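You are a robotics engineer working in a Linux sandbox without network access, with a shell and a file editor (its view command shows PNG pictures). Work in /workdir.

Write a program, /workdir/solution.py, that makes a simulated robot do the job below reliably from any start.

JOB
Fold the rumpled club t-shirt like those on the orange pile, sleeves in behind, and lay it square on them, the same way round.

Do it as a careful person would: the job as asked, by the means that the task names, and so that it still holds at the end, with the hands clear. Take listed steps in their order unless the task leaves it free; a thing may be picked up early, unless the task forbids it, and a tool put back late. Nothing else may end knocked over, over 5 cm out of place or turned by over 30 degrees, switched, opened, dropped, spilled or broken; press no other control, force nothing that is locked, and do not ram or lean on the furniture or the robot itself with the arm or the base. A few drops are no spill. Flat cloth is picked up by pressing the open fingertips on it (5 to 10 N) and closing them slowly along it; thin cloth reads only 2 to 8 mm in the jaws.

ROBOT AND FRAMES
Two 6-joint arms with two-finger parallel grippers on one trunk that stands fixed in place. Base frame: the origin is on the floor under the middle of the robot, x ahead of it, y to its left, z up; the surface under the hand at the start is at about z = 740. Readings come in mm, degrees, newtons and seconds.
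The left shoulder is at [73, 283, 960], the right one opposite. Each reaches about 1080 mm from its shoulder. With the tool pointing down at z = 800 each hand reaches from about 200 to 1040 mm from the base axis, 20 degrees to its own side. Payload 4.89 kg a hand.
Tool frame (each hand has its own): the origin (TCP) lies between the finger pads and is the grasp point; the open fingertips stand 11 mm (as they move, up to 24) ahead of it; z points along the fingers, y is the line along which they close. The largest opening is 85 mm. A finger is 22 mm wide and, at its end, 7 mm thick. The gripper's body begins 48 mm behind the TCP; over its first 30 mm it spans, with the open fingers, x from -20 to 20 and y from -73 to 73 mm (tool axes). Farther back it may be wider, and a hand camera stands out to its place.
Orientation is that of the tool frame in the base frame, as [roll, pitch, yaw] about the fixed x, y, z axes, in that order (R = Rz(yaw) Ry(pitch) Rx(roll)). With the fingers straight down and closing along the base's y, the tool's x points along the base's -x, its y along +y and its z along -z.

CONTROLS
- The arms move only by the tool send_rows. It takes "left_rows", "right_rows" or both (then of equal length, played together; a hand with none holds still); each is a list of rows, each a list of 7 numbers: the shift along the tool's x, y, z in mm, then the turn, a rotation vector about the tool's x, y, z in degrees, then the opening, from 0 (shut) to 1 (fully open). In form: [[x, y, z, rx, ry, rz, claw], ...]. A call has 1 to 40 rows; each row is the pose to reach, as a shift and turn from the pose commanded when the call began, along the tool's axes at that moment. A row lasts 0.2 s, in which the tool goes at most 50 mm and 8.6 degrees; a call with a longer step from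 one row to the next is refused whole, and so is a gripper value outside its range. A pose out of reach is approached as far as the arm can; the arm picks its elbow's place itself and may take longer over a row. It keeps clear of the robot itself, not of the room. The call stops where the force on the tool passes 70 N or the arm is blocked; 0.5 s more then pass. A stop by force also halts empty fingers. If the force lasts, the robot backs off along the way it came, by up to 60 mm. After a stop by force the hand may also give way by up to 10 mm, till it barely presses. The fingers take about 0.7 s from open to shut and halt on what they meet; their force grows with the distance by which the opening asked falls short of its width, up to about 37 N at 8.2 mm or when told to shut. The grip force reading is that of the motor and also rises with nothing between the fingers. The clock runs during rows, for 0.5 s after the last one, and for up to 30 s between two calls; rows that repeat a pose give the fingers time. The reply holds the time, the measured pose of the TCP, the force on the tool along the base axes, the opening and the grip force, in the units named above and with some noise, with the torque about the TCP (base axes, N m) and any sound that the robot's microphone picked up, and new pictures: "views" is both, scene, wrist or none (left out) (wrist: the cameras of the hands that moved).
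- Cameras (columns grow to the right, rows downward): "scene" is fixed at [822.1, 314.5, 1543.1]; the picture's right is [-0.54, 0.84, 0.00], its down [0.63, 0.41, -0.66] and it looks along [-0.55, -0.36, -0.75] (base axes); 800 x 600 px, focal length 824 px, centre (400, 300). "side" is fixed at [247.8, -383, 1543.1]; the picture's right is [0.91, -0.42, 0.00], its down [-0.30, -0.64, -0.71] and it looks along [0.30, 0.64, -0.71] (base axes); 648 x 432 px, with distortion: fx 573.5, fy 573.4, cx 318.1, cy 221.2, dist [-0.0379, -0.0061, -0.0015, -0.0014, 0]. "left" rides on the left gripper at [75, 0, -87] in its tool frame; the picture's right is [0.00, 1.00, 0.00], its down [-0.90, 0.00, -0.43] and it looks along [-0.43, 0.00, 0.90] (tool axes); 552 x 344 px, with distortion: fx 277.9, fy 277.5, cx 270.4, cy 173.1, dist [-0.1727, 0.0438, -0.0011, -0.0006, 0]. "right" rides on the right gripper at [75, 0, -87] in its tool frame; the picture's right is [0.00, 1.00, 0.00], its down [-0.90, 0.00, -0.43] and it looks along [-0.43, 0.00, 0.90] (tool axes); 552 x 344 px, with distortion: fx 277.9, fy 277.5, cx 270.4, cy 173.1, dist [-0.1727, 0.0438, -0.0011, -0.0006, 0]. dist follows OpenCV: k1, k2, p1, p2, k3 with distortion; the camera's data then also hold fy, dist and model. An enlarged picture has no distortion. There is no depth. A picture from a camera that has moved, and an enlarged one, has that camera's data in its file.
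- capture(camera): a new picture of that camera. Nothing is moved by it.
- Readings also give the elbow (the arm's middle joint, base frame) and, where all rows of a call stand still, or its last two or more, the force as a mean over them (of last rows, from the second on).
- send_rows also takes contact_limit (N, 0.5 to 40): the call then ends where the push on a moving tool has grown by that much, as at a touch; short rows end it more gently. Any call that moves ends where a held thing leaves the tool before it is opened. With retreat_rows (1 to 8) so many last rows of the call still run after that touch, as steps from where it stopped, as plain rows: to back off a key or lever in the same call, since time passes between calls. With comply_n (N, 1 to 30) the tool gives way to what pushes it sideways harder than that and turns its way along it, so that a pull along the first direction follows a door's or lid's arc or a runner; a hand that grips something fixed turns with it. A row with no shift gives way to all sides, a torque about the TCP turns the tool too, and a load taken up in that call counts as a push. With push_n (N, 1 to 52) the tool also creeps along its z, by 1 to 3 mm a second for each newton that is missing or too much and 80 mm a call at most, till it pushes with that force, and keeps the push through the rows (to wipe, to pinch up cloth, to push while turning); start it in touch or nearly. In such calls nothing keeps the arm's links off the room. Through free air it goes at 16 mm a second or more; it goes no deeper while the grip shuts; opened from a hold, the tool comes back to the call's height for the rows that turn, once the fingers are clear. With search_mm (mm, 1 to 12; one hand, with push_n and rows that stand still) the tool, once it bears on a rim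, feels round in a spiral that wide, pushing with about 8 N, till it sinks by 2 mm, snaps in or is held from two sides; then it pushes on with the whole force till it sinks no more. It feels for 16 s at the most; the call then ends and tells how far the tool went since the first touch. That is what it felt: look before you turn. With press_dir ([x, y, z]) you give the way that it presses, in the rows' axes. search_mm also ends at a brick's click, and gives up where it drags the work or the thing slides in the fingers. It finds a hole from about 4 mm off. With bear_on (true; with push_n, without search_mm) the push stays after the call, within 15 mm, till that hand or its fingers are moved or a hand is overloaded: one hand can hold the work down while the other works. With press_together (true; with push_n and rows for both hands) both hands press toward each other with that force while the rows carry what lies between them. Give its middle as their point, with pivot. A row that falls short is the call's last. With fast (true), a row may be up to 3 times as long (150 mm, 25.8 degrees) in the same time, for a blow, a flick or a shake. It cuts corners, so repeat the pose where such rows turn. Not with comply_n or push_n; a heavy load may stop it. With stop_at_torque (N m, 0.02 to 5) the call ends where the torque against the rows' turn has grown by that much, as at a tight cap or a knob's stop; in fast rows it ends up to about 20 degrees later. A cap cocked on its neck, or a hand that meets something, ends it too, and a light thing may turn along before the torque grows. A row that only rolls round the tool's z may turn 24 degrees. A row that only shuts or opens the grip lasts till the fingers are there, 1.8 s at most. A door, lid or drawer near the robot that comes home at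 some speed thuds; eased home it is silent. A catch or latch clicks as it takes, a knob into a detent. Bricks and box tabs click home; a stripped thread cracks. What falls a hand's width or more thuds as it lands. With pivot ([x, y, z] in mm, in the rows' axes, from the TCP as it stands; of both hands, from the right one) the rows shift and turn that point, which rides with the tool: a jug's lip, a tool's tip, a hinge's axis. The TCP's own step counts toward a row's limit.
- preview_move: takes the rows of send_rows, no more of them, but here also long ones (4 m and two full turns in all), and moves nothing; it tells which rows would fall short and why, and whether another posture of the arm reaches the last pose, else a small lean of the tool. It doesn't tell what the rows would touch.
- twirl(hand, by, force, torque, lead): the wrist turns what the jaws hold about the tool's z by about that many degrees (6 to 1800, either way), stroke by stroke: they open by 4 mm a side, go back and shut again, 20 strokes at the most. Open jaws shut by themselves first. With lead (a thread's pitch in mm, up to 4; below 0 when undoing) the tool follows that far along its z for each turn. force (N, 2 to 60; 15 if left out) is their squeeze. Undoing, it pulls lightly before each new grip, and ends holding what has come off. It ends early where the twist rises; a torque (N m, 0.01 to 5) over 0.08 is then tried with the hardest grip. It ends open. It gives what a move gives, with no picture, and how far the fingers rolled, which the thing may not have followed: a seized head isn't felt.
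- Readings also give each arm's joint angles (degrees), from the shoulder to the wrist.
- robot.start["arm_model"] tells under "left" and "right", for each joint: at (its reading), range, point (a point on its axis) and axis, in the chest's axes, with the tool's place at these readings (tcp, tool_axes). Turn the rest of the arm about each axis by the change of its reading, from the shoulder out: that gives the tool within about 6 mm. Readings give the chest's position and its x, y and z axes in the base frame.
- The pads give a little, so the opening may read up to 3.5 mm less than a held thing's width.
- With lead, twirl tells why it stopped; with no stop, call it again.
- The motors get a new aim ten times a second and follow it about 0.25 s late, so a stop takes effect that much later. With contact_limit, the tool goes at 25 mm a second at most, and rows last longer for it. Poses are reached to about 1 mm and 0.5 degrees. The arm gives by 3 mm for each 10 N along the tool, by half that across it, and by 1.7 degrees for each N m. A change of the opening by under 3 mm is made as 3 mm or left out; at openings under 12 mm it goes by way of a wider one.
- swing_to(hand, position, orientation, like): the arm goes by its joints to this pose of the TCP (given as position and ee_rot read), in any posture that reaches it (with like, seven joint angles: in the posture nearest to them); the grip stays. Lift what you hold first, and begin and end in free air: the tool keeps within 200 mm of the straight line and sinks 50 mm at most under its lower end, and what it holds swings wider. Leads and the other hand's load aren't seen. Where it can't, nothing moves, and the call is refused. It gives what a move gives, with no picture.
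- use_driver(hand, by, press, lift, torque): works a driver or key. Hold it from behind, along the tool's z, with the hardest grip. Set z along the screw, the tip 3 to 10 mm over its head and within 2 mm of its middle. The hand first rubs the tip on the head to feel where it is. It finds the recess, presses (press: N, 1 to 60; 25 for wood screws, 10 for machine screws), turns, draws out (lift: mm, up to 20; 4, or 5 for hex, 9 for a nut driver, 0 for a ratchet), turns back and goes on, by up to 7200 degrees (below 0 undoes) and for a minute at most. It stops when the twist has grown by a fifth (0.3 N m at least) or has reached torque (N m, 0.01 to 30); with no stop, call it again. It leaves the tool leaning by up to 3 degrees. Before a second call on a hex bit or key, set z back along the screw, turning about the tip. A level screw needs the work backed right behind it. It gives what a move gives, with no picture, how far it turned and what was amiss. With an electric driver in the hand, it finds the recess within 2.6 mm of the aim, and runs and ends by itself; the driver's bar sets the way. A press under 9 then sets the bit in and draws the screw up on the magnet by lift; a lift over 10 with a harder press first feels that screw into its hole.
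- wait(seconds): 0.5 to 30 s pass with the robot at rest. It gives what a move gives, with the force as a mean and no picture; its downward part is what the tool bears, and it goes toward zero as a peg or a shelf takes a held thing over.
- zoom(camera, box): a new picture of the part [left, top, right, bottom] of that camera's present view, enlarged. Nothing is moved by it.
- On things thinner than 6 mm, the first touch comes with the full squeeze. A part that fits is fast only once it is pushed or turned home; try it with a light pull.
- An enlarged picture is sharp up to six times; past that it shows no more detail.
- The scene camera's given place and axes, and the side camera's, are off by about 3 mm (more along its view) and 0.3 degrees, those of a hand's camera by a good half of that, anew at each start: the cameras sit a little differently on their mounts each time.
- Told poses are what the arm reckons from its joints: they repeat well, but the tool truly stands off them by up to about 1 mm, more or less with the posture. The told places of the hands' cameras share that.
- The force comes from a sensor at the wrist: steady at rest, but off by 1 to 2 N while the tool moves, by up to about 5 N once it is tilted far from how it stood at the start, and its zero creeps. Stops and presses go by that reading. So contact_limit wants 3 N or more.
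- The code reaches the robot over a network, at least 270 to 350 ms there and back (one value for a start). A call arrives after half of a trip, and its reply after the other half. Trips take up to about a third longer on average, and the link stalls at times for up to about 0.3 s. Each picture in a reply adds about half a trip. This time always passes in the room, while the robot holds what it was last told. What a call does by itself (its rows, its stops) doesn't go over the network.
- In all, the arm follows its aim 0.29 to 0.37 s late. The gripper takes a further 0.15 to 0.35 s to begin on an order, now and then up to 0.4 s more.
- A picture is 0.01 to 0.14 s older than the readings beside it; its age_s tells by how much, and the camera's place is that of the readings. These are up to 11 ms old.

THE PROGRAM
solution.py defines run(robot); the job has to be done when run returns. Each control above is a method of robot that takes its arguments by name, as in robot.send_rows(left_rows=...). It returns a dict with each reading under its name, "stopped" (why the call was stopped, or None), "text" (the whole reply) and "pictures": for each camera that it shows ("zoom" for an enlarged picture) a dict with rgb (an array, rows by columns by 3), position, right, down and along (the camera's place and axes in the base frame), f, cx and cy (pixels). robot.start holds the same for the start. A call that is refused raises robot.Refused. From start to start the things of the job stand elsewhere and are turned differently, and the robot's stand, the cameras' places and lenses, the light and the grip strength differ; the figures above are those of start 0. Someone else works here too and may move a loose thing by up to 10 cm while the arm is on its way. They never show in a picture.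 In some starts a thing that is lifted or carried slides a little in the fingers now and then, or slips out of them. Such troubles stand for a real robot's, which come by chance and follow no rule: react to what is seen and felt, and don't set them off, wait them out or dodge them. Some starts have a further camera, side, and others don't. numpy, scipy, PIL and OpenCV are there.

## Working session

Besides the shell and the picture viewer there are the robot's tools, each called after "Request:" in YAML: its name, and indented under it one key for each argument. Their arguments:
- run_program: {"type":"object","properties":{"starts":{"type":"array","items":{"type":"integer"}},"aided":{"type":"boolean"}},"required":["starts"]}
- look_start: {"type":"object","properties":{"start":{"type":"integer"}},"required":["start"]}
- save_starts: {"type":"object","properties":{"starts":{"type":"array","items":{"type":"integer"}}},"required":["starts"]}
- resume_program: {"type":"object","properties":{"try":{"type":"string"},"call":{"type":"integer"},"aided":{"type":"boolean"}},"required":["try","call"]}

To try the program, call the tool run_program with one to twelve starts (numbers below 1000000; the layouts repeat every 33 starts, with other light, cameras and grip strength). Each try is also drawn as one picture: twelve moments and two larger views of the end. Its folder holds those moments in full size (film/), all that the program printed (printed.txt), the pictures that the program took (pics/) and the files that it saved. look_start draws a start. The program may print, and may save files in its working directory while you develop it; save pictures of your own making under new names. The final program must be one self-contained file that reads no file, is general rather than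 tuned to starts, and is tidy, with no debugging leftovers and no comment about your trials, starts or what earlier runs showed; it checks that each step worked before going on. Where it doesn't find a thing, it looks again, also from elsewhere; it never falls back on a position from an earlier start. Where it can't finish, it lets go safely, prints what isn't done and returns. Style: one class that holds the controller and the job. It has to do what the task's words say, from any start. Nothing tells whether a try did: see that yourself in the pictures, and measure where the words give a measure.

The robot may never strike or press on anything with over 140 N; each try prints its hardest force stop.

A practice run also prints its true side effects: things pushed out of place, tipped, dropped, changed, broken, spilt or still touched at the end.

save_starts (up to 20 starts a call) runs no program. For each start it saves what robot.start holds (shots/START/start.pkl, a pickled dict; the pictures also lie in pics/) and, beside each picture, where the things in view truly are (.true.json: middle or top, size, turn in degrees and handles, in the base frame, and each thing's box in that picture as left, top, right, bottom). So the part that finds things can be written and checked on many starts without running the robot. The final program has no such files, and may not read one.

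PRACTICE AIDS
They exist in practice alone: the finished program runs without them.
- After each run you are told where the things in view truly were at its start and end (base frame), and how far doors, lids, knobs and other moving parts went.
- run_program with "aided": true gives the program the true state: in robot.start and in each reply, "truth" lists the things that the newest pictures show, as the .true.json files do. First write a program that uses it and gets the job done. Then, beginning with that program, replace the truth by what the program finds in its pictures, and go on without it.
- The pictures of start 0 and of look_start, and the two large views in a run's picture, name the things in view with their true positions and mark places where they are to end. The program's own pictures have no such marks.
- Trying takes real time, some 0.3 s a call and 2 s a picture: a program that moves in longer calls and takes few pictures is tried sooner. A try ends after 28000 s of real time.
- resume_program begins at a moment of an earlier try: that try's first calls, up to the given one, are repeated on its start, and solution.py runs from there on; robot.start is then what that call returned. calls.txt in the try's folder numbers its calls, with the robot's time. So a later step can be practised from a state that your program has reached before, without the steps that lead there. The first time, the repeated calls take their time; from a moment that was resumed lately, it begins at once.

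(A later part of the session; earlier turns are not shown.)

```bash
cd /workdir/dev; cmp main.py ../solution.py && echo same; python3 rp.py 032 73381,91398,56854,88992,86142,41032,58975,69446,37977 3 500 end 190; python3 t15.py 032; ls ../runs/032_start65; cat ../runs/032_start65/printed.txt; tail -60 ../runs/032_start65/calls.txt
```

```text
same
032 37977 strip[192, 190, 185, 180, 177] pk[197, 201, 199, 196] 199x234 END w[194, 203, 207, 204] box238x209 so4
032 41032 strip[191, 198, 193, 187, 178] pk[207, 207, 201, 195] 206x234 END w[203, 212, 216, 213] box244x217 so9
032 56854 strip[193, 184, 178, 176, 171] pk[190, 196, 196, 196] 195x236 END w[194, 205, 212, 214] box250x216 so5
032 58975 strip[194, 178, 170, 168, 168] pk[190, 198, 201, 202] 198x233 END w[188, 201, 213, 214] box251x215 so8
         strip[197, 185, 179, 179, 175] pk[193, 199, 200, 198] 199x236 END w[192, 208, 213, 214] box245x214 so8
032  65 
032 69446 strip[193, 178, 176, 174, 171] pk[186, 197, 202, 200] 197x236 END w[184, 204, 212, 213] box246x214 so4
032 73381 strip[191, 174, 166, 164, 162] pk[181, 192, 196, 197] 192x236 END w[183, 197, 199, 201] box240x201 so3
032 86142 strip[192, 192, 189, 188, 183] pk[200, 197, 195, 195] 197x233 END w[199, 212, 216, 213] box244x217 so6
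032 88992 strip[189, 196, 186, 178, 175] pk[203, 208, 197, 192] 204x232 END w[206, 216, 224, 210] box247x224 so14
         strip[183, 198, 186, 174, 166] pk[204, 203, 188, 181] 203x223 END w[208, 212, 215, 213] box244x217 so7
032 91398 strip[188, 185, 173, 172, 169] pk[186, 194, 194, 193] 194x233 END w[192, 201, 206, 200] box241x207 so8
calls.txt
film
film.png
pics
printed.txt
solution.py
Trying again: a hand cannot reach its goal.
Trying again: a hand cannot reach its goal.
Trying again: a hand cannot reach its goal.
Trying again: a hand cannot reach its goal.
Trying again: a hand cannot reach its goal.
Trying again: a hand cannot reach its goal.
Trying again: a hand cannot reach its goal.
Trying again: a hand cannot reach its goal.
Trying again: a hand cannot reach its goal.
Not done: the shirt is not folded neatly on the pile (a hand cannot reach its goal).
246 306.1 s zoom
247 306.7 s zoom
248 307.1 s zoom
249 307.6 s zoom
250 308.1 s zoom
251 308.7 s zoom
252 309.2 s zoom
253 309.7 s preview_move
254 310.1 s preview_move
255 310.4 s preview_move
256 310.8 s preview_move
257 311.1 s preview_move
258 316.0 s send_rows
259 316.4 s preview_move
260 316.7 s preview_move
261 318.1 s send_rows
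262 321.3 s send_rows
263 325.3 s send_rows
264 325.6 s preview_move
265 326.0 s preview_move
266 329.9 s send_rows
267 330.4 s preview_move
268 334.1 s send_rows
269 335.9 s send_rows
270 336.2 s preview_move
271 337.8 s send_rows
272 338.1 s preview_move
273 341.7 s send_rows
274 342.1 s preview_move
275 344.6 s send_rows
276 345.0 s zoom
277 345.5 s zoom
278 346.0 s zoom
279 346.5 s zoom
280 347.1 s zoom
281 347.5 s zoom
282 348.1 s zoom
283 348.6 s zoom
284 349.2 s preview_move
285 349.5 s preview_move
286 349.9 s preview_move
287 350.2 s preview_move
288 350.6 s preview_move
289 356.4 s send_rows
290 356.7 s preview_move
291 357.2 s preview_move
292 358.6 s send_rows
293 361.8 s send_rows
294 365.0 s send_rows
295 365.4 s preview_move
296 365.7 s preview_move
297 366.1 s preview_move
298 370.3 s send_rows
299 370.7 s preview_move
300 374.5 s send_rows
301 376.3 s send_rows
302 376.7 s preview_move
303 378.2 s send_rows
304 378.5 s preview_move
305 382.2 s send_rows
```

View /workdir/pics/a.png

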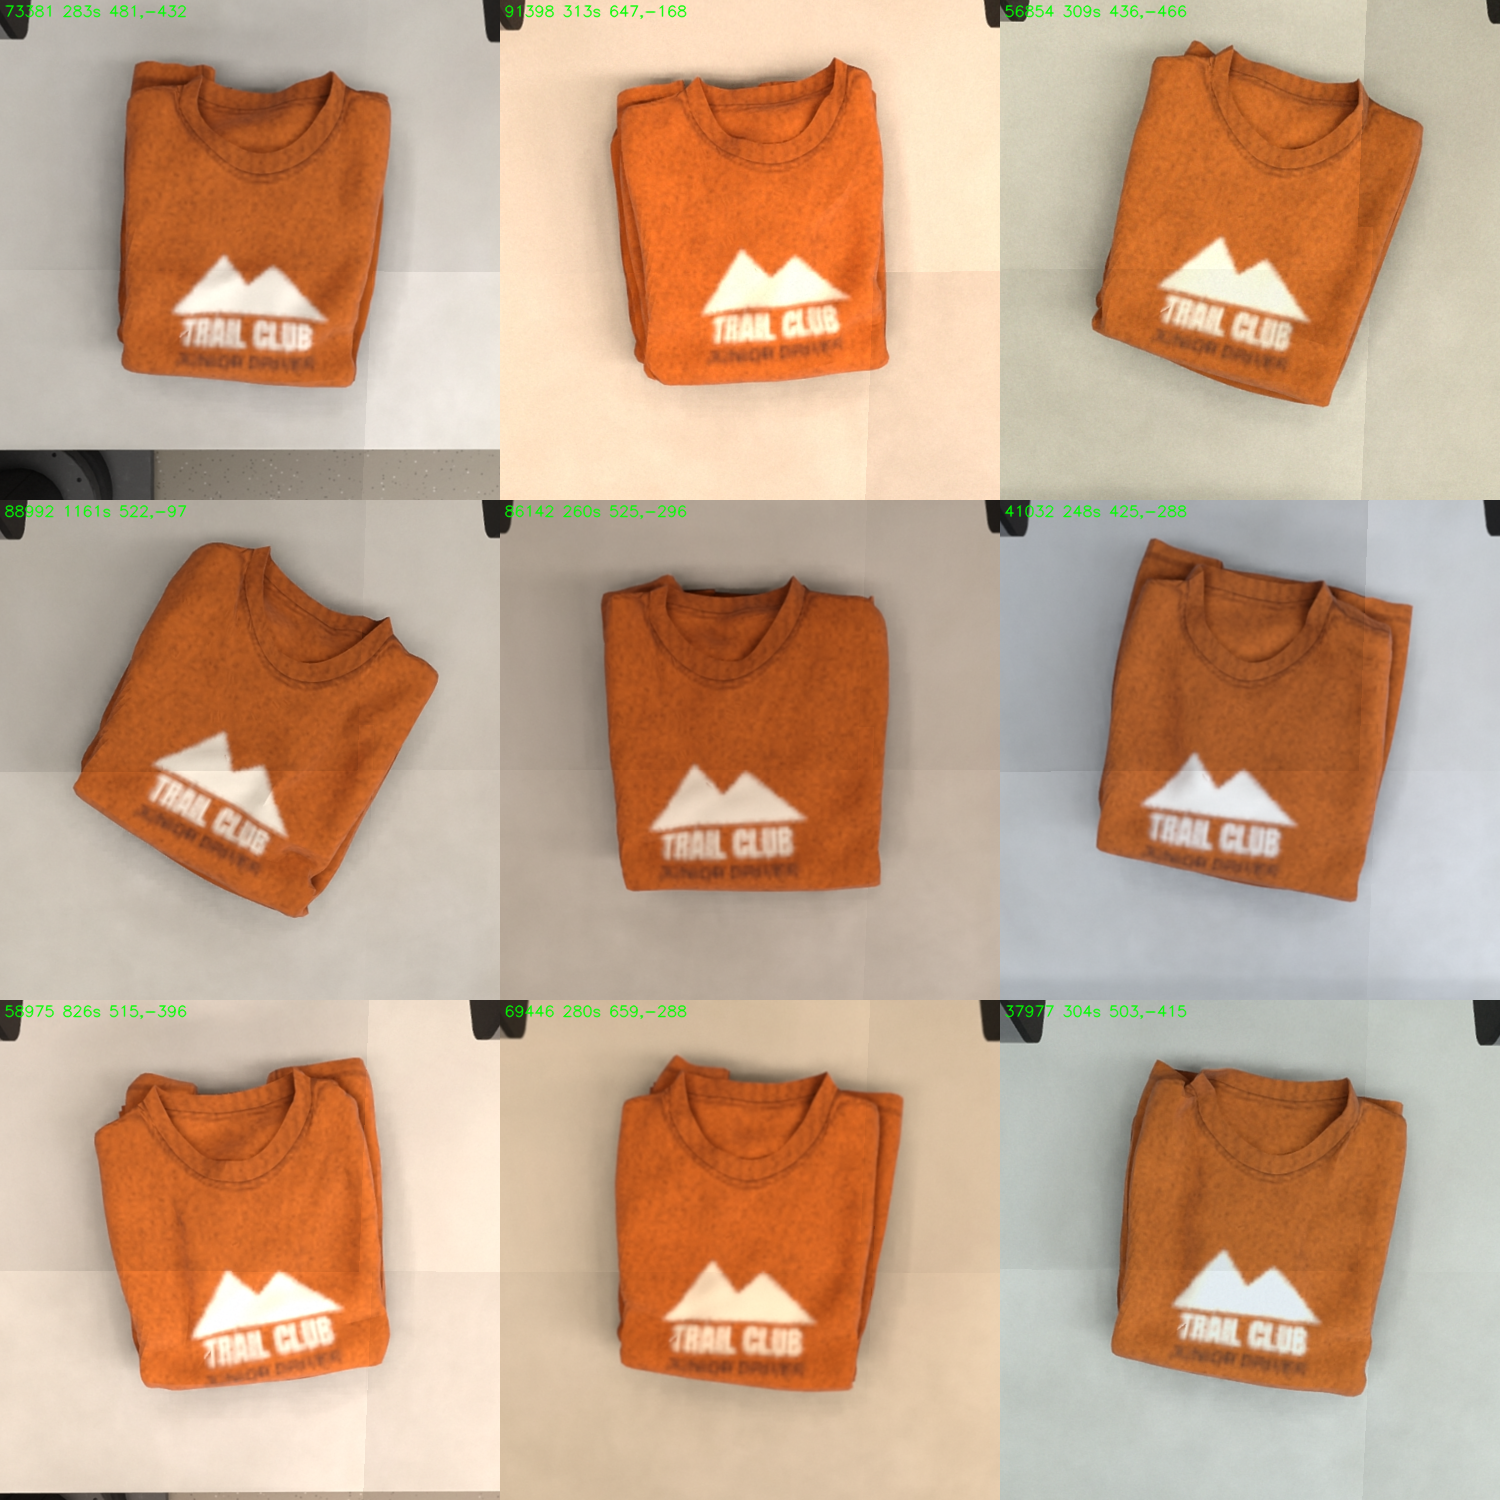

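```bash
cd /workdir/dev; wc -l main.py; sed -n 1,420p main.py
```

```text
1131 main.py
"""Folds the rumpled t-shirt like those on the pile and lays it square on them.

Points and directions on the table are complex numbers, x + iy, in mm. A pose
is the array [x, y, z of the shut fingertips, yaw, lean x, lean y, opening]; the
lean is the way, and the angle in degrees, by which the hand is off the vertical.
"""
from contextlib import suppress
from itertools import islice, permutations, product
from types import SimpleNamespace

import cv2
import numpy as np
from scipy.ndimage import gaussian_filter1d, map_coordinates, maximum_filter1d
from scipy.spatial.transform import Rotation

HANDS = {"left": 1, "right": -1}
POINTING_DOWN = Rotation.from_euler("y", 180, degrees=True)
TABLE = 740.0
TRAVEL = 870.0           # height at which empty hands pass over everything
HANG = 1320.0            # height at which the shirt hangs clear of the table
OPEN = 85.0
TIP = 24.0               # TCP to the shut fingertips
WRIST = 266.0            # shut fingertips to the wrist
WRIST_ASIDE, WRIST_AHEAD = 134.0, 100.0
WRIST_TURN = 165.0
ARM_RANGE = (105.0, 798.0)
MOST_LEAN, MOST_LEAN_ALOFT = 35.0, 68.0
HEM, LENGTH, SPAN = 335.0, 487.0, 540.0   # the shirt when it lies flat
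HEM_TAPER = 2.0          # the folds lie this far inside the pile's edges, as they ease out later
SHOULDER_TAPERS = (25.0, 20.0)            # the same at the shoulder, for the first fold and the second
TIME_LIMIT = 1250.0


def turn(degrees):
    return np.exp(1j * np.radians(degrees))


def heading(direction):
    return np.degrees(np.angle(direction))


def unit(direction):
    return direction / abs(direction)


def capped(direction, most):
    return direction * most / np.maximum(abs(direction), most)


def make_pose(point, z, yaw, lean=0j, opening=0.0):
    return np.array([point.real, point.imag, z, yaw, lean.real, lean.imag, opening])


def point_of(pose):
    return pose[..., 0] + 1j * pose[..., 1]


def lean_of(pose):
    return pose[..., 4] + 1j * pose[..., 5]


class ShirtFolder:
    """The two arms' controller, the seeing, and the job.

    A step that goes wrong raises RuntimeError; the job then puts the cloth down,
    looks at it afresh and goes on from whatever state it is in.
    """

    def __init__(self, robot):
        self.robot = robot
        self.reading = robot.start
        chest = np.array(robot.start["chest position"], float)
        self.shoulder = {h: chest + robot.start["arm_model"][h]["point"][0] for h in HANDS}
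        self.opening = {h: min(OPEN, robot.start[h + "_width"]) for h in HANDS}
        self.empty_width = dict.fromkeys(HANDS, 0.0)
        self.rng = np.random.default_rng(0)
        self.lead, self.aid = HANDS     # the hand on the shirt's side, the hand on the pile's side
        self.pile = None
        self.pile_top = TABLE + 40
        self.pile_bare = False          # whether the last look showed the pile whole, with nothing on it
        self.near_edge = None
        self.far_wall = self.side_wall = np.inf
        self.whereabouts = None         # middle of the shirt, as last seen or laid
        self.frame = None               # hem's middle and way to the collar, once it lay flat
        self.last_held = []             # where the hands last set the cloth down
        self.tries = dict.fromkeys(("toss", "hem", "flap", "bite", "stack"), 0)
        self.troubles = 0               # steps in a row that went wrong

    # ------------------------------------------------------------------ arms

    @staticmethod
    def tool(poses):
        """TCP positions and rotations of an array of poses."""
        zero = np.zeros(len(poses))
        rotation = (Rotation.from_rotvec(np.c_[-poses[:, 5], poses[:, 4], zero], degrees=True)
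                    * Rotation.from_rotvec(np.c_[zero, zero, poses[:, 3]], degrees=True) * POINTING_DOWN)
        return poses[:, :3] - rotation.apply([0, 0, TIP]), rotation

    def from_base(self, hand, point):
        return point - complex(*self.shoulder[hand][:2])

    def arm_heading(self, hand, point):
        return heading(self.wrist(hand, point, 0, 0j)[0])

    def wrist_yaw(self, hand, point, yaw):
        """The yaw, give or take whole turns, that the wrist can take at this point."""
        ahead = self.arm_heading(hand, point)
        return ahead + heading(turn(yaw - ahead))

    def pose(self, hand):
        """The hand's pose as it is read."""
        rotation = Rotation.from_euler("xyz", self.reading[hand + "_ee_rot"], degrees=True)
        up = rotation.apply([0, 0, -1])
        tip = np.array(self.reading[hand + "_position"]) - TIP * up
        lean = turn(heading(complex(*up[:2]))) * np.degrees(np.arccos(min(up[2], 1.0)))
        upright = Rotation.from_rotvec([lean.imag, -lean.real, 0], degrees=True) * rotation
        yaw = (upright * POINTING_DOWN.inv()).as_rotvec(degrees=True)[2]
        point = point_of(tip)
        return make_pose(point, tip[2], self.wrist_yaw(hand, point, yaw), lean, self.opening[hand])

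    def wrist(self, hand, point, z, lean):
        """The heading of the arm's plane, and the forearm's end in that plane as out + i up."""
        angle = np.radians(abs(lean))
        up = np.sin(angle) * turn(heading(lean))
        flange = self.from_base(hand, point) + WRIST * up
        out = np.sqrt(np.maximum(abs(flange) ** 2 - WRIST_ASIDE ** 2, 0))
        plane = flange / (out - 1j * HANDS[hand] * WRIST_ASIDE)
        tilt = np.arctan2((up * plane.conj()).real, np.cos(angle))
        height = z - self.shoulder[hand][2] + WRIST * np.cos(angle)
        return plane, out + 1j * height - WRIST_AHEAD * np.exp(-1j * tilt)

    def leaned(self, hand, poses, way=None, slack=0.0):
        """The poses, each with the least added lean that brings it in reach; else None."""
        poses = np.array(poses, float, ndmin=2)
        point = point_of(poses)[:, None]
        extra = np.array(sorted(np.arange(-90, 90.5, 0.5), key=abs))
        way = unit(self.from_base(hand, point)) if way is None else way
        most = np.interp(poses[:, 2:3], [self.pile_top + 70, self.pile_top + 130], [MOST_LEAN, MOST_LEAN_ALOFT])
        lean = capped(capped(lean_of(poses)[:, None], MOST_LEAN) + extra * way, most)
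        wrist = self.wrist(hand, point, poses[:, 2:3], lean)[1]
        side = HANDS[self.lead]
        foremost = point.real + np.maximum(50, 70 + WRIST * np.radians(lean.real))
        outermost = side * point.imag + np.maximum(110, 70 + WRIST * np.radians(side * lean.imag))
        miss = np.max([ARM_RANGE[0] - wrist.real, 170 - abs(wrist), abs(wrist) - ARM_RANGE[1],
                       foremost - self.far_wall, outermost - self.side_wall], axis=0).clip(0)
        if miss.min(axis=1).max() > slack:
            return None
        lean = lean[np.arange(len(poses)), miss.argmin(axis=1)]
        ahead = self.arm_heading(hand, point[:, 0])
        poses[:, 3:6] = np.c_[poses[:, 3].clip(ahead - WRIST_TURN, ahead + WRIST_TURN), lean.real, lean.imag]
        return poses

    def reaches(self, paths, lean=MOST_LEAN):
        """Whether each hand gets to all poses of its path with no more than this lean."""
        reached = [self.leaned(hand, path) for hand, path in paths.items()]
        return all(poses is not None and abs(lean_of(poses)).max() < lean + 0.1 for poses in reached)

    def rows_along(self, paths, step=46.0, swing=7.8):
        """One pose a row for each hand, along straight legs through the paths' poses; None if out of reach."""
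        last = {hand: self.pose(hand) for hand in paths}
        rows = {hand: [last[hand]] for hand in paths}
        for goals in zip(*paths.values()):
            legs, cost = {}, np.full(40, 1e-6)
            for hand, goal in zip(paths, goals):
                leg = self.leaned(hand, np.linspace(last[hand], goal, 41)[1:], slack=10)
                if leg is None:
                    return None
                last[hand], legs[hand] = goal, np.vstack([rows[hand][-1], leg])
                position, rotation = self.tool(legs[hand])
                cost = np.max([cost, np.linalg.norm(np.diff(position, axis=0), axis=1) / step,
                               np.degrees((rotation[:-1].inv() * rotation[1:]).magnitude()) / swing], axis=0)
            spent = np.r_[0, np.cumsum(cost)]
            marks = np.linspace(0, spent[-1], int(np.ceil(spent[-1])) + 1)[1:]
            for hand, leg in legs.items():
                rows[hand].extend(np.transpose([np.interp(marks, spent, column) for column in leg.T]))
        return {hand: np.array(poses[1:]) for hand, poses in rows.items()}

    def as_call(self, rows):
        """Poses as the robot takes them: shifts and turns along the tools' present axes."""
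        call = {}
        for hand, poses in rows.items():
            position, rotation = self.tool(poses)
            origin, axes = self.tool(self.pose(hand)[None])
            back = axes[0].inv()
            turns = (back * rotation).as_rotvec(degrees=True)
            for before, now in zip(turns, turns[1:]):
                if np.linalg.norm(now - before) > 180:      # keep on the same way past half a turn
                    now *= 1 - 360 / np.linalg.norm(now)
            claw = np.clip(poses[:, 6] / OPEN, 0, 1)
            call[hand + "_rows"] = np.c_[back.apply(position - origin), turns, claw].tolist()
        return call

    def preview(self, rows):
        """What the robot says it would make of the rows."""
        count = len(next(iter(rows.values())))
        picks = np.linspace(count - 1, 0, min(count, 40))[::-1].round().astype(int)
        return self.robot.preview_move(**self.as_call({hand: poses[picks] for hand, poses in rows.items()}))["text"]

    def can_follow(self, paths):
        """Whether the hands can go through their paths from where they are, clear of each other."""
        rows = self.reaches(paths) and self.rows_along(paths)
        return bool(rows) and "fall short" not in self.preview(rows)

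    def play(self, rows, **options):
        """Sends poses as rows and checks that the hands got there, or to the touch that was asked for."""
        for first in range(0, len(next(iter(rows.values()))), 40):
            part = {hand: np.array(poses[first:first + 40]) for hand, poses in rows.items()}
            try:
                self.reading = self.robot.send_rows(**self.as_call(part), **options)
            except (RuntimeError, self.robot.Refused):
                self.reading = self.robot.wait(seconds=0.5)     # a call that breaks off may still have moved the arms
            self.opening.update({hand: poses[-1, 6] for hand, poses in part.items()})
            stopped = self.reading.get("stopped")
            if stopped and "as much as was asked" in stopped:
                return
            if stopped:
                raise RuntimeError(stopped)
            for hand, poses in part.items():
                if np.linalg.norm(self.pose(hand)[:3] - poses[-1, :3]) > (40 if "push_n" in options else 16):
                    raise RuntimeError(f"the {hand} hand fell short")

    def move(self, paths, step=46.0, **options):
        """Moves the hands together, each through its list of poses, leaning apart if the arms would meet."""
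        for ahead, apart in ((0, 0), (0, 10), (0, 20), (0, 32), (24, 10), (40, 10)):
            leaning = {hand: path + make_pose(0j, 0, 0, complex(ahead, HANDS[hand] * apart))
                       for hand, path in paths.items()}
            rows = self.rows_along(leaning, step, 22.0 if options.get("fast") else 7.8)
            if rows is None:
                raise RuntimeError("a hand cannot reach its goal")
            if "other arm" not in self.preview(rows):
                self.play(rows, **options)
                return
        raise RuntimeError("the arms would meet")

    def shifted(self, hand, shift=0j, rise=0.0, opening=None):
        pose = self.pose(hand)
        pose[:3] += shift.real, shift.imag, rise
        if opening is not None:
            pose[6] = opening
        return pose

    # ----------------------------------------------------------------- grips

    def thickness(self, hand):
        return self.reading[hand + "_width"] - self.empty_width[hand]

    def holds(self, hand):
        return self.opening[hand] == 0 and 0.3 < self.thickness(hand) < 20

    def check_hold(self, hands):
        for hand in hands:
            if not self.holds(hand):
                raise RuntimeError(f"the {hand} hand holds no cloth")

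    @staticmethod
    def grip(spot, sweep, width=40.0, lean=None, surface=TABLE):
        """A pinch: one finger stands at the spot, the other sweeps the cloth up to it.

        A surface above the table is the highest that the cloth may lie; the fingers feel for it from there.
        """
        return SimpleNamespace(spot=spot, sweep=sweep, width=width, surface=surface,
                               lean=-3 * sweep if lean is None else lean)

    def hand_fits(self, pose):
        """Whether fingers, knuckles and camera keep clear of the pile and the wall."""
        position, rotation = self.tool(pose[None])
        finger = pose[6] / 2
        sections = (11, 0, finger + 8, 18), (14, 0, finger + 24, -20), (20, 0, 73, -48), (20, 80, 25, -65)
        parts = position + rotation[0].apply([[x * wide + ahead, y * across, z] for x in (-1, 1) for y in (-1, 1)
                                              for wide, ahead, across, z in sections])
        low = (point_of(parts[parts[:, 2] < self.pile_top + 12]) - self.pile.middle) / self.pile.axis
        on_pile = (abs(low.real) < self.pile.length / 2 + 20) & (abs(low.imag) < self.pile.width / 2 + 20)
        return parts[:, 0].max() < self.far_wall - 10 and (pose[2] > self.pile_top - 5 or not on_pile.any())

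    def stance(self, hand, grip, camera_way=None):
        """The pose with the open fingertips pressed on the grip's place; None if there is none."""
        if camera_way is None:
            camera_way = -1 + 0.6j * HANDS[hand]
        ahead = self.arm_heading(hand, grip.spot)
        yaws = [self.wrist_yaw(hand, grip.spot, heading(grip.sweep) + quarter) for quarter in (90, -90)]
        yaw = min((y for y in yaws if abs(y - ahead) < WRIST_TURN - 10), key=lambda y: (turn(y) / camera_way).real)
        pose = make_pose(grip.spot - grip.sweep * grip.width / 2, grip.surface, yaw, grip.lean, grip.width)
        poses = self.leaned(hand, [pose, pose + make_pose(grip.sweep * grip.width / 2, 25, 0)], 1j * grip.sweep)
        if poses is None:
            return None
        pose[4:6] = max(poses[:, 4:6], key=np.linalg.norm)
        rotation = self.tool(pose[None])[1][0]
        finger = 57.15 * np.sqrt(1 - (grip.width / 114.3 - 0.092) ** 2) - 32.4 - TIP
        tips = rotation.apply([[x, y * (grip.width / 2 + 7), finger] for x in (-11, 11) for y in (-1, 1)])
        pose[2] -= tips[:, 2].min() + 1
        return pose if self.hand_fits(pose) else None

    def stances(self, grips):
        """A stance for each hand, with the cameras turned apart; None if a hand has none."""
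        middle = np.mean([grip.spot for grip in grips.values()])
        apart = len(grips) == 2 and abs(grips["left"].spot - middle) < 160
        stances = {hand: self.stance(hand, grip, grip.spot - middle if apart else None)
                   for hand, grip in grips.items()}
        return None if any(stance is None for stance in stances.values()) else stances

    def descents(self, stances, heights=(TRAVEL - TABLE, 0)):
        """Paths down to the stances, by way of these heights above them; an idle hand keeps aside."""
        return {hand: [self.drawn_in(hand, stances[hand] + make_pose(0j, height, 0)) if hand in stances
                       else self.parked(hand) for height in heights] for hand in HANDS}

    def can_pinch(self, grips):
        stances = self.stances(grips)
        return stances is not None and self.can_follow(self.descents(stances))

    def pinch(self, grips):
        """Pinches the cloth up with one hand or both."""
        stances = self.stances(grips)
        if stances is None:
            raise RuntimeError("the cloth is out of reach")
        rise = max(grip.surface for grip in grips.values()) - TABLE
        self.move(self.descents(stances, [TRAVEL - TABLE]))
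        for _ in range(3):
            if len(grips) == 1 or self.can_follow(self.descents(stances, [55, 0])):
                break
            for hand, grip in grips.items():
                grip.lean += 8j * HANDS[hand]
            stances = self.stances(grips) or stances
        self.move(self.descents(stances, [55]))
        self.play(self.rows_along({hand: path for hand, path in self.descents(stances, [28, 10, -rise]).items()
                                   if hand in grips}), contact_limit=8 if rise else 14)
        if any(self.pose(hand)[2] > stances[hand][2] + 20 for hand in grips):
            raise RuntimeError("a finger came down on something")
        closing = {}
        for hand, grip in grips.items():
            widths = np.r_[np.linspace(grip.width, 12, int(grip.width / 6))[1:], 0, 0, 0]
            ways = np.minimum(np.arange(len(widths)) * 6.0, grip.width) / 2
            closing[hand] = [self.shifted(hand, grip.sweep * way, 0, width) for way, width in zip(ways, widths)]
        self.play(closing, push_n=6)
        loose = [hand for hand in grips if self.reading[hand + "_gripper_force"] < 12]
        if loose:
            self.play({hand: [self.shifted(hand, opening=3.2), self.shifted(hand, opening=0)] for hand in loose})
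        self.check_hold(grips)

    def let_go(self, ways, opening=32.0):
        """Opens the hands and lifts each off, brushing the freed edge along its way."""
        self.last_held = [point_of(self.pose(hand)) for hand in ways]
        self.play({hand: [self.shifted(hand, 0j, 3, opening)] * 4 for hand in ways})
        paths = {}
        for hand, way in ways.items():
            off = self.drawn_in(hand, self.shifted(hand, 35 * way, 40))
            paths[hand] = [off, self.drawn_in(hand, make_pose(point_of(off), max(TRAVEL, off[2]), off[3], 0j, opening))]
        self.move(paths)

    def drawn_in(self, hand, pose):
        """The pose, shifted toward the hand's parking place as far as reach demands."""
        for point in np.linspace(point_of(pose), point_of(self.parked(hand)), 100):
            pose = make_pose(point, pose[2], pose[3], lean_of(pose), pose[6])
            if self.reaches({hand: [pose]}):
                break
        return pose

    def parked(self, hand):
        x, y, _ = self.shoulder[hand]
        aside = min(abs(y), self.side_wall - 115) if hand == self.lead else abs(y)
        return make_pose(complex(x + 380, HANDS[hand] * aside), 1050, 0, 0j, OPEN)

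    # ---------------------------------------------------------------- seeing

    def viewpoint(self, hand, target, height):
        """A pose from which the hand's camera looks down on the target, or toward it."""
        for point in np.linspace(target, point_of(self.parked(hand)), 30):
            lean = 14 - np.degrees(np.arctan((target - point).real / (height + 100 - TABLE)))
            pose = make_pose(point + 30, height, 0, complex(lean), OPEN)
            reached = self.leaned(hand, pose)
            if reached is not None and abs(lean_of(reached[0]) - lean) < 1:
                break
        return pose

    def chart(self, hand, middle, z, region=None, half=520):
        """A map of the plane z at 1 mm a pixel, drawn from the hand's camera.

        With a region (points round it), that part is drawn from enlarged pictures.
        """
        lens = self.robot.start["pictures"][hand]
        rows, columns = lens["rgb"].shape[:2]
        corner = middle - half * (1 + 1j)
        view = SimpleNamespace(corner=corner, image=np.zeros((2 * half, 2 * half, 3), np.uint8),
                               seen=np.zeros((2 * half, 2 * half), bool))

        def draw(box):
            picture = self.robot.zoom(camera=hand, box=[int(v) for v in box])["pictures"]["zoom"]
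            axes = np.array([picture["right"], picture["down"], picture["along"]], float)
            view.eye = np.array(picture["position"], float)
            plane = np.c_[[0, 1, 0], [1, 0, 0], np.array([corner.real, corner.imag, z]) - view.eye]
            to_picture = np.array([[picture["f"], 0, picture["cx"]], [0, picture["f"], picture["cy"]], [0, 0, 1]])
            down, across = np.indices(picture["rgb"].shape[:2])
            down, across = (down - picture["cy"]) / picture["f"], (across - picture["cx"]) / picture["f"]
            past_fingers = ((down < 0.1) | (abs(across) < 0.32)) & (down < 0.5)
            layers = cv2.warpPerspective(np.dstack([picture["rgb"], 255 * past_fingers]).astype(np.uint8),
                                         to_picture @ axes @ plane, view.seen.shape,
                                         flags=cv2.INTER_LINEAR | cv2.WARP_INVERSE_MAP)
            fresh = layers[..., 3] == 255
            view.image[fresh], view.seen[fresh] = layers[..., :3][fresh], True
            return axes

        axes = draw([0, 0, columns, rows])
        if region is not None:
            rays = (np.c_[region.real, region.imag, np.full(len(region), z)] - view.eye) @ axes.T
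            rays = rays[:, :2] / rays[:, 2:]
            pixels = lens["f"] * rays * (1 + lens["dist"][0] * np.minimum((rays ** 2).sum(1), 1))[:, None]
            pixels += lens["cx"], lens["cy"]
            low, high = pixels.min(axis=0) - 12, pixels.max(axis=0) + 12
            size = np.array([columns, rows]) / 2.6
            counts = np.ceil((high - low) / (0.94 * size)).astype(int)
            for index in np.ndindex(*counts):
                start = low + (high - low) * (np.array(index) + 0.5) / counts - size / 2
                start = np.clip(start, 0, [columns, rows] - size)
                draw([*start, *(start + size)])
        red, green, blue = cv2.split(cv2.GaussianBlur(view.image.astype(np.float32), (0, 0), 1))
        view.orange = (blue < 0.45 * red) & (green < 0.72 * red) & (red > 30)
        return view

    @staticmethod
    def sample(view, layer, points):
        points = points - view.corner
```

```bash
cd /workdir/dev; sed -n 420,800p main.py
```

```text
        points = points - view.corner
        return map_coordinates(layer.astype(np.float32), [points.real, points.imag], order=1)

    def garments(self, view):
        """The orange patches of a map, largest first, each with its outline and its print."""
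        solid = cv2.morphologyEx(view.orange.astype(np.uint8), cv2.MORPH_OPEN, np.ones((5, 5), np.uint8))
        contours = cv2.findContours(solid, cv2.RETR_EXTERNAL, cv2.CHAIN_APPROX_NONE)[0]
        unseen = cv2.dilate((~view.seen).astype(np.uint8), np.ones((9, 9), np.uint8), borderValue=1)
        found = []
        for contour in sorted(contours, key=cv2.contourArea, reverse=True):
            if cv2.contourArea(contour) < 4000:
                break
            mask = cv2.drawContours(np.zeros_like(solid), [contour], -1, 1, cv2.FILLED) > 0
            red, green, _ = np.median(view.image[mask], axis=0)
            if green > 0.6 * red:
                continue
            white = point_of(np.argwhere(mask & ~view.orange & (view.image[..., 1] > 1.5 * green))) + view.corner
            line = gaussian_filter1d(contour[:, 0, ::-1].astype(float), 2, axis=0, mode="wrap")
            line = point_of(np.vstack([line, line[:1]])) + view.corner
            run = np.r_[0, np.cumsum(abs(np.diff(line)))]
            line = np.interp(np.arange(0, run[-1], 2), run, line)
            if (line.conj() * np.roll(line, -1)).imag.sum() < 0:
                line = line[::-1]
            found.append(SimpleNamespace(
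                view=view, mask=mask, area=mask.sum(), outline=line, whole=not unseen[mask].any(),
                middle=complex(line.real.min() + line.real.max(), line.imag.min() + line.imag.max()) / 2,
                inward=1j * unit(np.roll(line, -6) - np.roll(line, 6) + 1e-9),
                white=white, logo=white.mean() if len(white) > 600 else None))
        return found

    @staticmethod
    def edge(points, stations):
        """How far the outline goes along its second axis, at stations along its first."""
        near = abs(points.real - np.reshape(stations, (-1, 1))) < 2.5
        return np.where(near, points.imag, -1e3).max(axis=1)

    def fit_box(self, outline, axis):
        """Middle, axis, length and width of a folded garment that lies about along the axis."""
        middle = outline.mean()
        for _ in range(3):
            local = (outline - middle) / axis
            stations = np.linspace(0.7 * local.real.min(), 0.7 * local.real.max(), 25)
            left, right = self.edge(local, stations), -self.edge(local.conj(), stations)
            slope, offset = np.polyfit(stations, (left + right) / 2, 1)
            width = np.median(left - right)
            across = np.linspace(-0.35, 0.35, 25) * width
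            front = np.percentile(self.edge(1j * local, across), 75)
            back = -np.percentile(self.edge(-1j * local, across), 75)
            middle, axis = middle + axis * complex((front + back) / 2, offset), axis * unit(1 + 1j * slope)
        local = (outline - middle) / axis
        return SimpleNamespace(middle=middle, axis=axis, length=front - back, width=width,
                               sticks_out=max(abs(local.real).max() - (front - back) / 2,
                                              abs(local.imag).max() - width / 2))

    def as_packet(self, garment):
        """The garment's box, its axis toward the collar, if it is folded with the print up."""
        if garment.logo is None or not garment.whole or not 38000 < garment.area < 72000:
            return None
        angle = cv2.minAreaRect(np.c_[garment.outline.real, garment.outline.imag].astype(np.float32))[2]
        axes = turn(angle + np.arange(0, 360, 90))
        box = self.fit_box(garment.outline, axes[((garment.outline.mean() - garment.logo) / axes).real.argmax()])
        box.logo, box.print_area = garment.logo, len(garment.white)
        return box if garment.area > 0.88 * box.length * box.width and box.sticks_out < 30 else None

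    @staticmethod
    def rim(box, margin=0.0):
        """Points round a box."""
        corners = np.array([1 + 1j, -1 + 1j, -1 - 1j, 1 - 1j, 1 + 1j])
        points = np.interp(np.linspace(0, 4, 41), np.arange(5), corners)
        return box.middle + box.axis * (points.real * (box.length / 2 + margin)
                                        + 1j * points.imag * (box.width / 2 + margin))

    def see_pile(self, middle, z):
        """The orange patch with a print that lies about at the pile's place, or None."""
        view = self.chart(self.aid, middle, z, middle + 175 * turn(np.arange(0, 360, 45)), 330)
        patches = [g for g in self.garments(view) if g.logo is not None and abs(g.outline - middle).min() < 170]
        return min(patches, key=lambda g: abs(g.logo - middle), default=None)

    def follow_pile(self):
        """Finds the pile anew: by its outline if it lies free, else by its print."""
        patch = self.see_pile(self.pile.middle, self.pile_top)
        box = patch and self.as_packet(patch)
        self.pile_bare = bool(box) and max(abs(box.length - self.pile.length), abs(box.width - self.pile.width)) < 8
        if self.pile_bare:
            self.pile = box
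        elif patch:
            logo = self.pile.logo
            for reach in (160, 110, 80):
                white = patch.white[abs(patch.white - logo) < reach]
                logo = white.mean() if len(white) else logo
            if abs(len(white) / self.pile.print_area - 1) < 0.15 and abs(logo - self.pile.logo) > 25:
                self.pile.middle += logo - self.pile.logo
                self.pile.logo = logo

    def see_shirt(self, region=None):
        """The shirt on the table from where the leading hand stands, or None."""
        view = self.chart(self.lead, self.whereabouts, TABLE + 6, region)
        foot, eye = self.rim(self.pile, 10), point_of(view.eye)
        top = eye + (foot - eye) * (view.eye[2] - TABLE) / (view.eye[2] - self.pile_top)
        pile = np.r_[foot, top] - view.corner
        hidden = cv2.fillConvexPoly(np.zeros(view.seen.shape, np.uint8),
                                    cv2.convexHull(np.c_[pile.imag, pile.real].astype(np.int32)), 1)
        view.orange &= hidden == 0
        shirts = [g for g in self.garments(view) if g.middle.real > self.near_edge - 30]
        return shirts[0] if shirts and shirts[0].area > 9000 else None

    def look(self):
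        """Raises both cameras, finds the pile anew and returns the shirt, or None."""
        elsewhere = [self.place() + LENGTH / 2 + shift for shift in (0, 250j, -150j, 200)]
        shirt = None
        for attempt in range(6):
            side = HANDS[self.lead]
            over_shirt = self.viewpoint(self.lead, self.whereabouts, 1265)
            apart = max(0.0, 330 - side * (over_shirt[1] - self.pile.middle.imag))
            self.move({self.lead: [over_shirt],
                       self.aid: [self.viewpoint(self.aid, self.pile.middle - 1j * side * apart, 1130)]})
            if attempt == 0:
                self.follow_pile()
            shirt = self.see_shirt()
            if shirt is None and not elsewhere:
                return None
            if shirt is None:
                self.whereabouts = elsewhere.pop(0)
                continue
            centred = abs(shirt.middle - self.whereabouts) < (90 if shirt.whole else 20)
            self.whereabouts = shirt.middle
            if centred:
                break
        return shirt and self.see_shirt(shirt.outline)

    def table_edge(self, view, start, way, band):
        """How far the table's top goes from the start, along the way."""
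        stations = np.arange(0, 760, 3.0)
        points = start + way * (stations[:, None] + 1j * band)
        covered = cv2.dilate((view.orange | ~view.seen).astype(np.uint8), np.ones((41, 41), np.uint8))
        bare = self.sample(view, covered == 0, points) > 0.99
        colour = np.log(np.dstack([self.sample(view, cv2.blur(view.image[..., c], (3, 3)), points)
                                   for c in range(3)]) + 5)
        reached = 0.0
        for i in range(2, len(stations) - 2):
            usable = bare[i - 2] & bare[i + 2]
            if usable.sum() >= 8:
                reached = stations[i]
                if abs(np.median((colour[i + 2] - colour[i - 2])[usable], axis=0)).max() > 0.2:
                    return reached + 6
        return reached

    def survey(self):
        """Finds the pile, its height, the shirt and the table's edges."""
        self.play({hand: [self.shifted(hand, opening=0)] for hand in HANDS})
        self.empty_width = {hand: self.reading[hand + "_width"] for hand in HANDS}
        for spot in (470 + 260j, 640 + 200j, 470 + 420j, 700 + 380j):
            spots = {"left": spot, "right": spot.conjugate()}
            self.move({hand: [self.viewpoint(hand, spots[hand], 1275)] for hand in HANDS})
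            seen = [g for hand in HANDS for g in self.garments(self.chart(hand, spots[hand] + 100, self.pile_top))]
            printed = [g for g in seen if g.logo is not None]
            if not printed:
                continue
            pile = max(printed, key=lambda g: (self.as_packet(g) is not None, g.area))
            others = [g for g in seen if abs(g.middle - pile.middle) > 170 and g.middle.real > 200]
            if others:
                self.whereabouts = max(others, key=lambda g: g.area).middle
                self.lead, self.aid = sorted(HANDS, key=lambda h: HANDS[h] * (pile.middle - self.whereabouts).imag)
                if self.measure_pile(pile.middle):
                    break
        else:
            raise RuntimeError("the pile and the shirt were not both found")
        side = HANDS[self.lead]
        self.move({self.lead: [self.viewpoint(self.lead, 470 + 1j * (self.whereabouts.imag + side * 150), 1275)],
                   self.aid: [self.parked(self.aid)]})
        view = self.chart(self.lead, self.whereabouts, TABLE, half=800)
        band = np.arange(-200, 200, 8.0)
        self.near_edge = self.whereabouts.real - self.table_edge(view, self.whereabouts, -1, band)
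        start = complex(self.near_edge + 230, self.whereabouts.imag)
        self.side_wall = side * start.imag + self.table_edge(view, start, 1j * side, band)
        start = complex(self.near_edge + 420, start.imag)
        self.move({self.lead: [self.viewpoint(self.lead, start, 1240)]})
        self.far_wall = start.real + self.table_edge(self.chart(self.lead, start, TABLE, half=800), start, 1, band)

    def print_height(self, middle, z):
        """The height of a print near the plane z, by its shift between two views; ends right above it."""
        sights = []
        for shift in (-140, 0):
            self.move({self.aid: [self.viewpoint(self.aid, middle + shift, 1130)], self.lead: [self.parked(self.lead)]})
            patch = self.see_pile(middle, z)
            if patch is None:
                return None
            sights.append((patch.logo, (patch.logo - point_of(patch.view.eye)) / (patch.view.eye[2] - z)))
        (first, first_slope), (second, second_slope) = sights
        return z + ((first - second) / (first_slope - second_slope)).real

    def measure_pile(self, middle):
        top = self.print_height(middle, self.pile_top)
        if top is None or not TABLE + 15 < top < TABLE + 120:
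            return False
        patch = self.see_pile(middle, top)
        self.pile, self.pile_top = patch and self.as_packet(patch), top
        return self.pile is not None

    # ----------------------------------------------------- reading the cloth

    @staticmethod
    def corners(shirt, span=10):
        """Indices of the outline's convex corners, and how sharply it turns at each point."""
        line = shirt.outline
        bend = heading((np.roll(line, -span) - line) / (line - np.roll(line, span) + 1e-9))
        return np.flatnonzero((bend > 35) & (bend == maximum_filter1d(bend, 2 * span + 1, mode="wrap"))), bend

    def straight_edges(self, shirt, shortest=HEM - 60):
        """Runs of the outline, from corner to corner and well away from the print, that could be the hem."""
        corners, count = self.corners(shirt)[0], len(shirt.outline)
        for first in corners:
            for last in corners:
                run = (first + np.arange((last - first) % count + 1)) % count
                points = shirt.outline[run]
                chord = points[-1] - points[0]
                if shortest < abs(chord) < HEM + 35 and 2 * len(run) < 1.2 * abs(chord):
                    to_print = LENGTH if shirt.logo is None else ((shirt.logo - points[0]) / unit(chord)).imag
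                    if abs(((points - points[0]) / unit(chord)).imag).max() < 50 and to_print > 205:
                        yield run

    def body(self, shirt, run):
        """The shirt's frame if the run is its hem and the body lies spread behind it."""
        first, last = shirt.outline[run[[0, -1]]]
        origin, axis = (first + last) / 2, 1j * unit(last - first)
        stations = np.arange(25, 235, 10.0)
        for _ in range(2):
            local = (shirt.outline - origin) / axis
            left, right = self.edge(local, stations), -self.edge(local.conj(), stations)
            if (left - right).min() < HEM - 45 or (left - right).max() > HEM + 45:
                return None
            slope, offset = np.polyfit(stations, (left + right) / 2, 1)
            hem = -self.edge(-1j * local, np.arange(-140, 141, 20.0))
            origin, axis = origin + axis * complex(np.median(hem), offset), axis * unit(1 + 1j * slope)
        local = (shirt.outline - origin) / axis
        top = self.edge(1j * local, np.arange(-120, 121, 5.0))
        upper = local.imag[local.real > 0.55 * LENGTH]
        if len(upper) == 0 or local.real.min() < -40:
            return None
        peaks = np.array([10 + top[10:24].argmax(), 25 + top[25:39].argmax()])
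        neck, shoulders = top[peaks], top[[3, -4]]
        flaw = max((HEM - (left - right).min()) / 14, np.ptp(hem) / 22, (LENGTH - min(neck)) / 17,
                   (LENGTH - 30 - min(shoulders)) / 22, (SPAN / 2 - min(upper.max(), -upper.min())) / 80)
        collar_out = min(neck - shoulders) > 8
        if collar_out:
            axis *= unit(complex(neck.mean(), 120 - 5 * peaks.mean()))
        return SimpleNamespace(origin=origin, axis=axis, run=run, length=neck.mean(), flaw=flaw, collar_out=collar_out)

    def stitched_edge(self, shirt):
        """The run of the outline with the hem's stitches along it and smooth cloth behind."""
        view = shirt.view
        shade = np.log(view.image[..., :2].sum(axis=2) + 5.0)
        points = shirt.outline[:, None] + shirt.inward[:, None] * np.arange(90)
        band = gaussian_filter1d(gaussian_filter1d(self.sample(view, shade, points), 5, axis=0, mode="wrap"), 0.8)
        groove = (np.minimum(band[:, 4:18], band[:, 14:28]) - band[:, 9:23]).max(axis=1)
        stitched = np.clip((groove - 0.015) / 0.03, 0, 1)
        smooth = np.clip(1.6 - abs(band[:, 36:] - band[:, 30:-6]).max(axis=1) / 0.16, 0, 1)

        def merit(run):
            return stitched[run[8:-8]].mean() * (0.3 + 0.7 * smooth[run[12:-12]].mean())

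        for shortest in (HEM - 60, HEM - 130):
            run = max(self.straight_edges(shirt, shortest), key=merit, default=None)
            if run is not None and merit(run) > 0.5:
                return run
        return None

    # ------------------------------------------------------------- spreading

    def place(self, half=0.0, margin=40.0, back=0.0):
        """Where the collar goes so that the spread shirt, hem far, and the hands keep off the pile."""
        side, x = HANDS[self.lead], max(self.near_edge + 35, 300) - back
        rim = self.rim(self.pile, margin)
        room = np.maximum(np.interp(rim.real - x, [100, 200, 225], [SPAN / 2, 230, 180]), half + 20)
        y = max(60, (side * rim.imag + room).max())
        return complex(x, side * min(y, self.side_wall - SPAN / 2))

    @staticmethod
    def abreast(stops, half, yaws):
        """Paths for two hands side by side, through stops of (middle, z, way ahead, lean ahead)."""
        return {hand: [make_pose(middle + 1j * HANDS[hand] * way * half, z, yaw + heading(way), lean * way)
                       for middle, z, way, lean in stops] for hand, yaw in yaws.items()}

    def held_pair(self):
        """Middle, way ahead and half distance of the two hands, and their yaws against that way."""
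        left, right = self.pose("left"), self.pose("right")
        across = point_of(left) - point_of(right)
        way = unit(across) / 1j
        return (point_of(left + right) / 2, way, abs(across) / 2,
                {"left": left[3] - heading(way), "right": right[3] - heading(way)})

    @staticmethod
    def lay_stops(start, length):
        """The hands' way from hanging the cloth over the start to setting its held edge down."""
        return [(start - 85, TABLE + length + 50, 1, 10), (start + 10, TABLE + length - 35, 1, 10),
                (start + length - 35, TABLE + 30, 1, 10), (start + length, TABLE + 12, 1, 10)]

    def lay_start(self, length, half, yaws):
        """The start of the roomiest lay that both hands reach; None if there is none."""
        for margin, back in [(40, 0), (30, 0), *product([22], (0, -20, -40, -70, *range(10, 200, 10)))]:
            start = self.place(half, margin, back)
            leeway = self.lay_stops(start - 15, length)[0]      # here one hand comes nearest to the other arm
            if self.can_follow(self.abreast([(start, HANG, 1, 0), leeway, *self.lay_stops(start, length)], half, yaws)):
                return start
        return None

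    def hang_and_lay(self, length, widest, yaws=None, shake=False):
        """Lifts what both hands hold, pulls it taut, and lays it out away from the robot."""
        middle, way, half, held_yaws = self.held_pair()
        half = min(half, 95 + half / 2)     # a wide hold gets slack, as the hands wind cloth up when they turn
        lift = self.abreast([(middle, TABLE + 110, way, 0)], half, held_yaws)
        yaws = yaws or held_yaws
        start = self.lay_start(length, half, yaws)
        if start is None:
            raise RuntimeError("there is no place in reach to lay the shirt out")
        hanging = [(start, HANG - 40, 1, 0)]
        up = self.abreast(hanging, half, yaws)
        self.move({hand: [self.drawn_in(hand, *lift[hand])] + up[hand] for hand in HANDS})
        self.check_hold(HANDS)
        self.move(self.abreast(hanging, max(half, widest / 2), yaws), contact_limit=3.5)
        half = self.held_pair()[2] - 3
        start = self.lay_start(length, half, yaws) or start
        if shake:
            self.move(self.abreast([(start, HANG - drop, 1, 0) for drop in (145, 0) * 3], half, yaws), 148, fast=True)
        self.move(self.abreast(self.lay_stops(start, length), half, yaws))
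        self.check_hold(HANDS)
        self.whereabouts = start + length / 2
        self.let_go(dict.fromkeys(HANDS, 1))

    def tips(self, shirt):
        """Grips across the outline's outlying tips; each has the tip's place and its merit."""
        line, rim = shirt.outline, self.rim(self.pile)
        corners, bend = self.corners(shirt, 16)
        chance = 0.15 if self.tries["toss"] else 0.0
        for index in corners:
            out = unit(line[index] - (line[index - 16] + line[(index + 16) % len(line)]) / 2)
            tip = line[index] - 20 * out
            if abs(tip - rim).min() > 45 and tip.real > self.near_edge + 35:
                grip = self.grip(tip + 26j * out, 1j * out, 52, 8 * out)
                grip.tip, grip.held_before = tip, any(abs(tip - held) < 110 for held in self.last_held)
                grip.merit = min(bend[index], 110) + 0.5 * abs(line[index] - line.mean())
                grip.merit *= self.rng.uniform(1 - chance, 1 + chance)
                yield grip

    def toss_choices(self, tips):
        """Grips for a toss, best first: two fresh tips about a hem apart, at the worst a single tip."""
        choices = [(tip.merit - 100 * tip.held_before - 2000, {hand: tip})
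                   for tip in tips for hand in (self.lead, self.aid)]
        for left, right in permutations(tips, 2):
            across = left.tip - right.tip
            if abs(across) > 172 and unit(across).imag > -0.4:
                merit = left.merit + right.merit - 0.5 * abs(abs(across) - HEM) - 200 * (unit(across).imag < 0.25)
                merit -= (0, 50, 1000)[left.held_before + right.held_before]
                choices.append((merit, {"left": left, "right": right}))
        return [grips for _, grips in sorted(choices, key=lambda choice: -choice[0])]

    def edge_choices(self, tips, way):
        """Grips on the two ends of the edge that faces this way, best first."""
        ends = [sorted(tips, key=lambda grip: -(grip.tip / way / turn(slant)).real)[:2] for slant in (55, -55)]
        outward = complex(1, HANDS[self.lead])
        pairs = [sorted(pair, key=lambda grip: (grip.tip / outward).real) for pair in product(*ends)]
        return [{self.aid: near, self.lead: far} for near, far in pairs if abs(((far.tip - near.tip) / way).imag) > 240]

    def toss(self, shirt, way=None, length=410.0):
        """Opens the shirt by two tips, if possible those of the edge that faces this way; or draws it out by one."""
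        tips = list(self.tips(shirt))
        choices = (self.edge_choices(tips, way) if way else []) + self.toss_choices(tips)
        grips = next(islice(filter(self.can_pinch, choices), min(self.troubles, 3), None), None)
        self.tries["toss"] += 1
        self.tries["hem"], self.frame = 0, None
        if grips is None:
            raise RuntimeError("no tip of the shirt is in reach")
        self.pinch(grips)
        if len(grips) == 2:
            self.hang_and_lay(length, 580, {"left": -90, "right": 90}, shake=True)
        else:
            self.draw_out(*grips)

    def draw_out(self, hand):
        """Lifts what one hand holds and lays it out in a line, away from the pile."""
        self.tries["hem"], self.frame = 0, None
```

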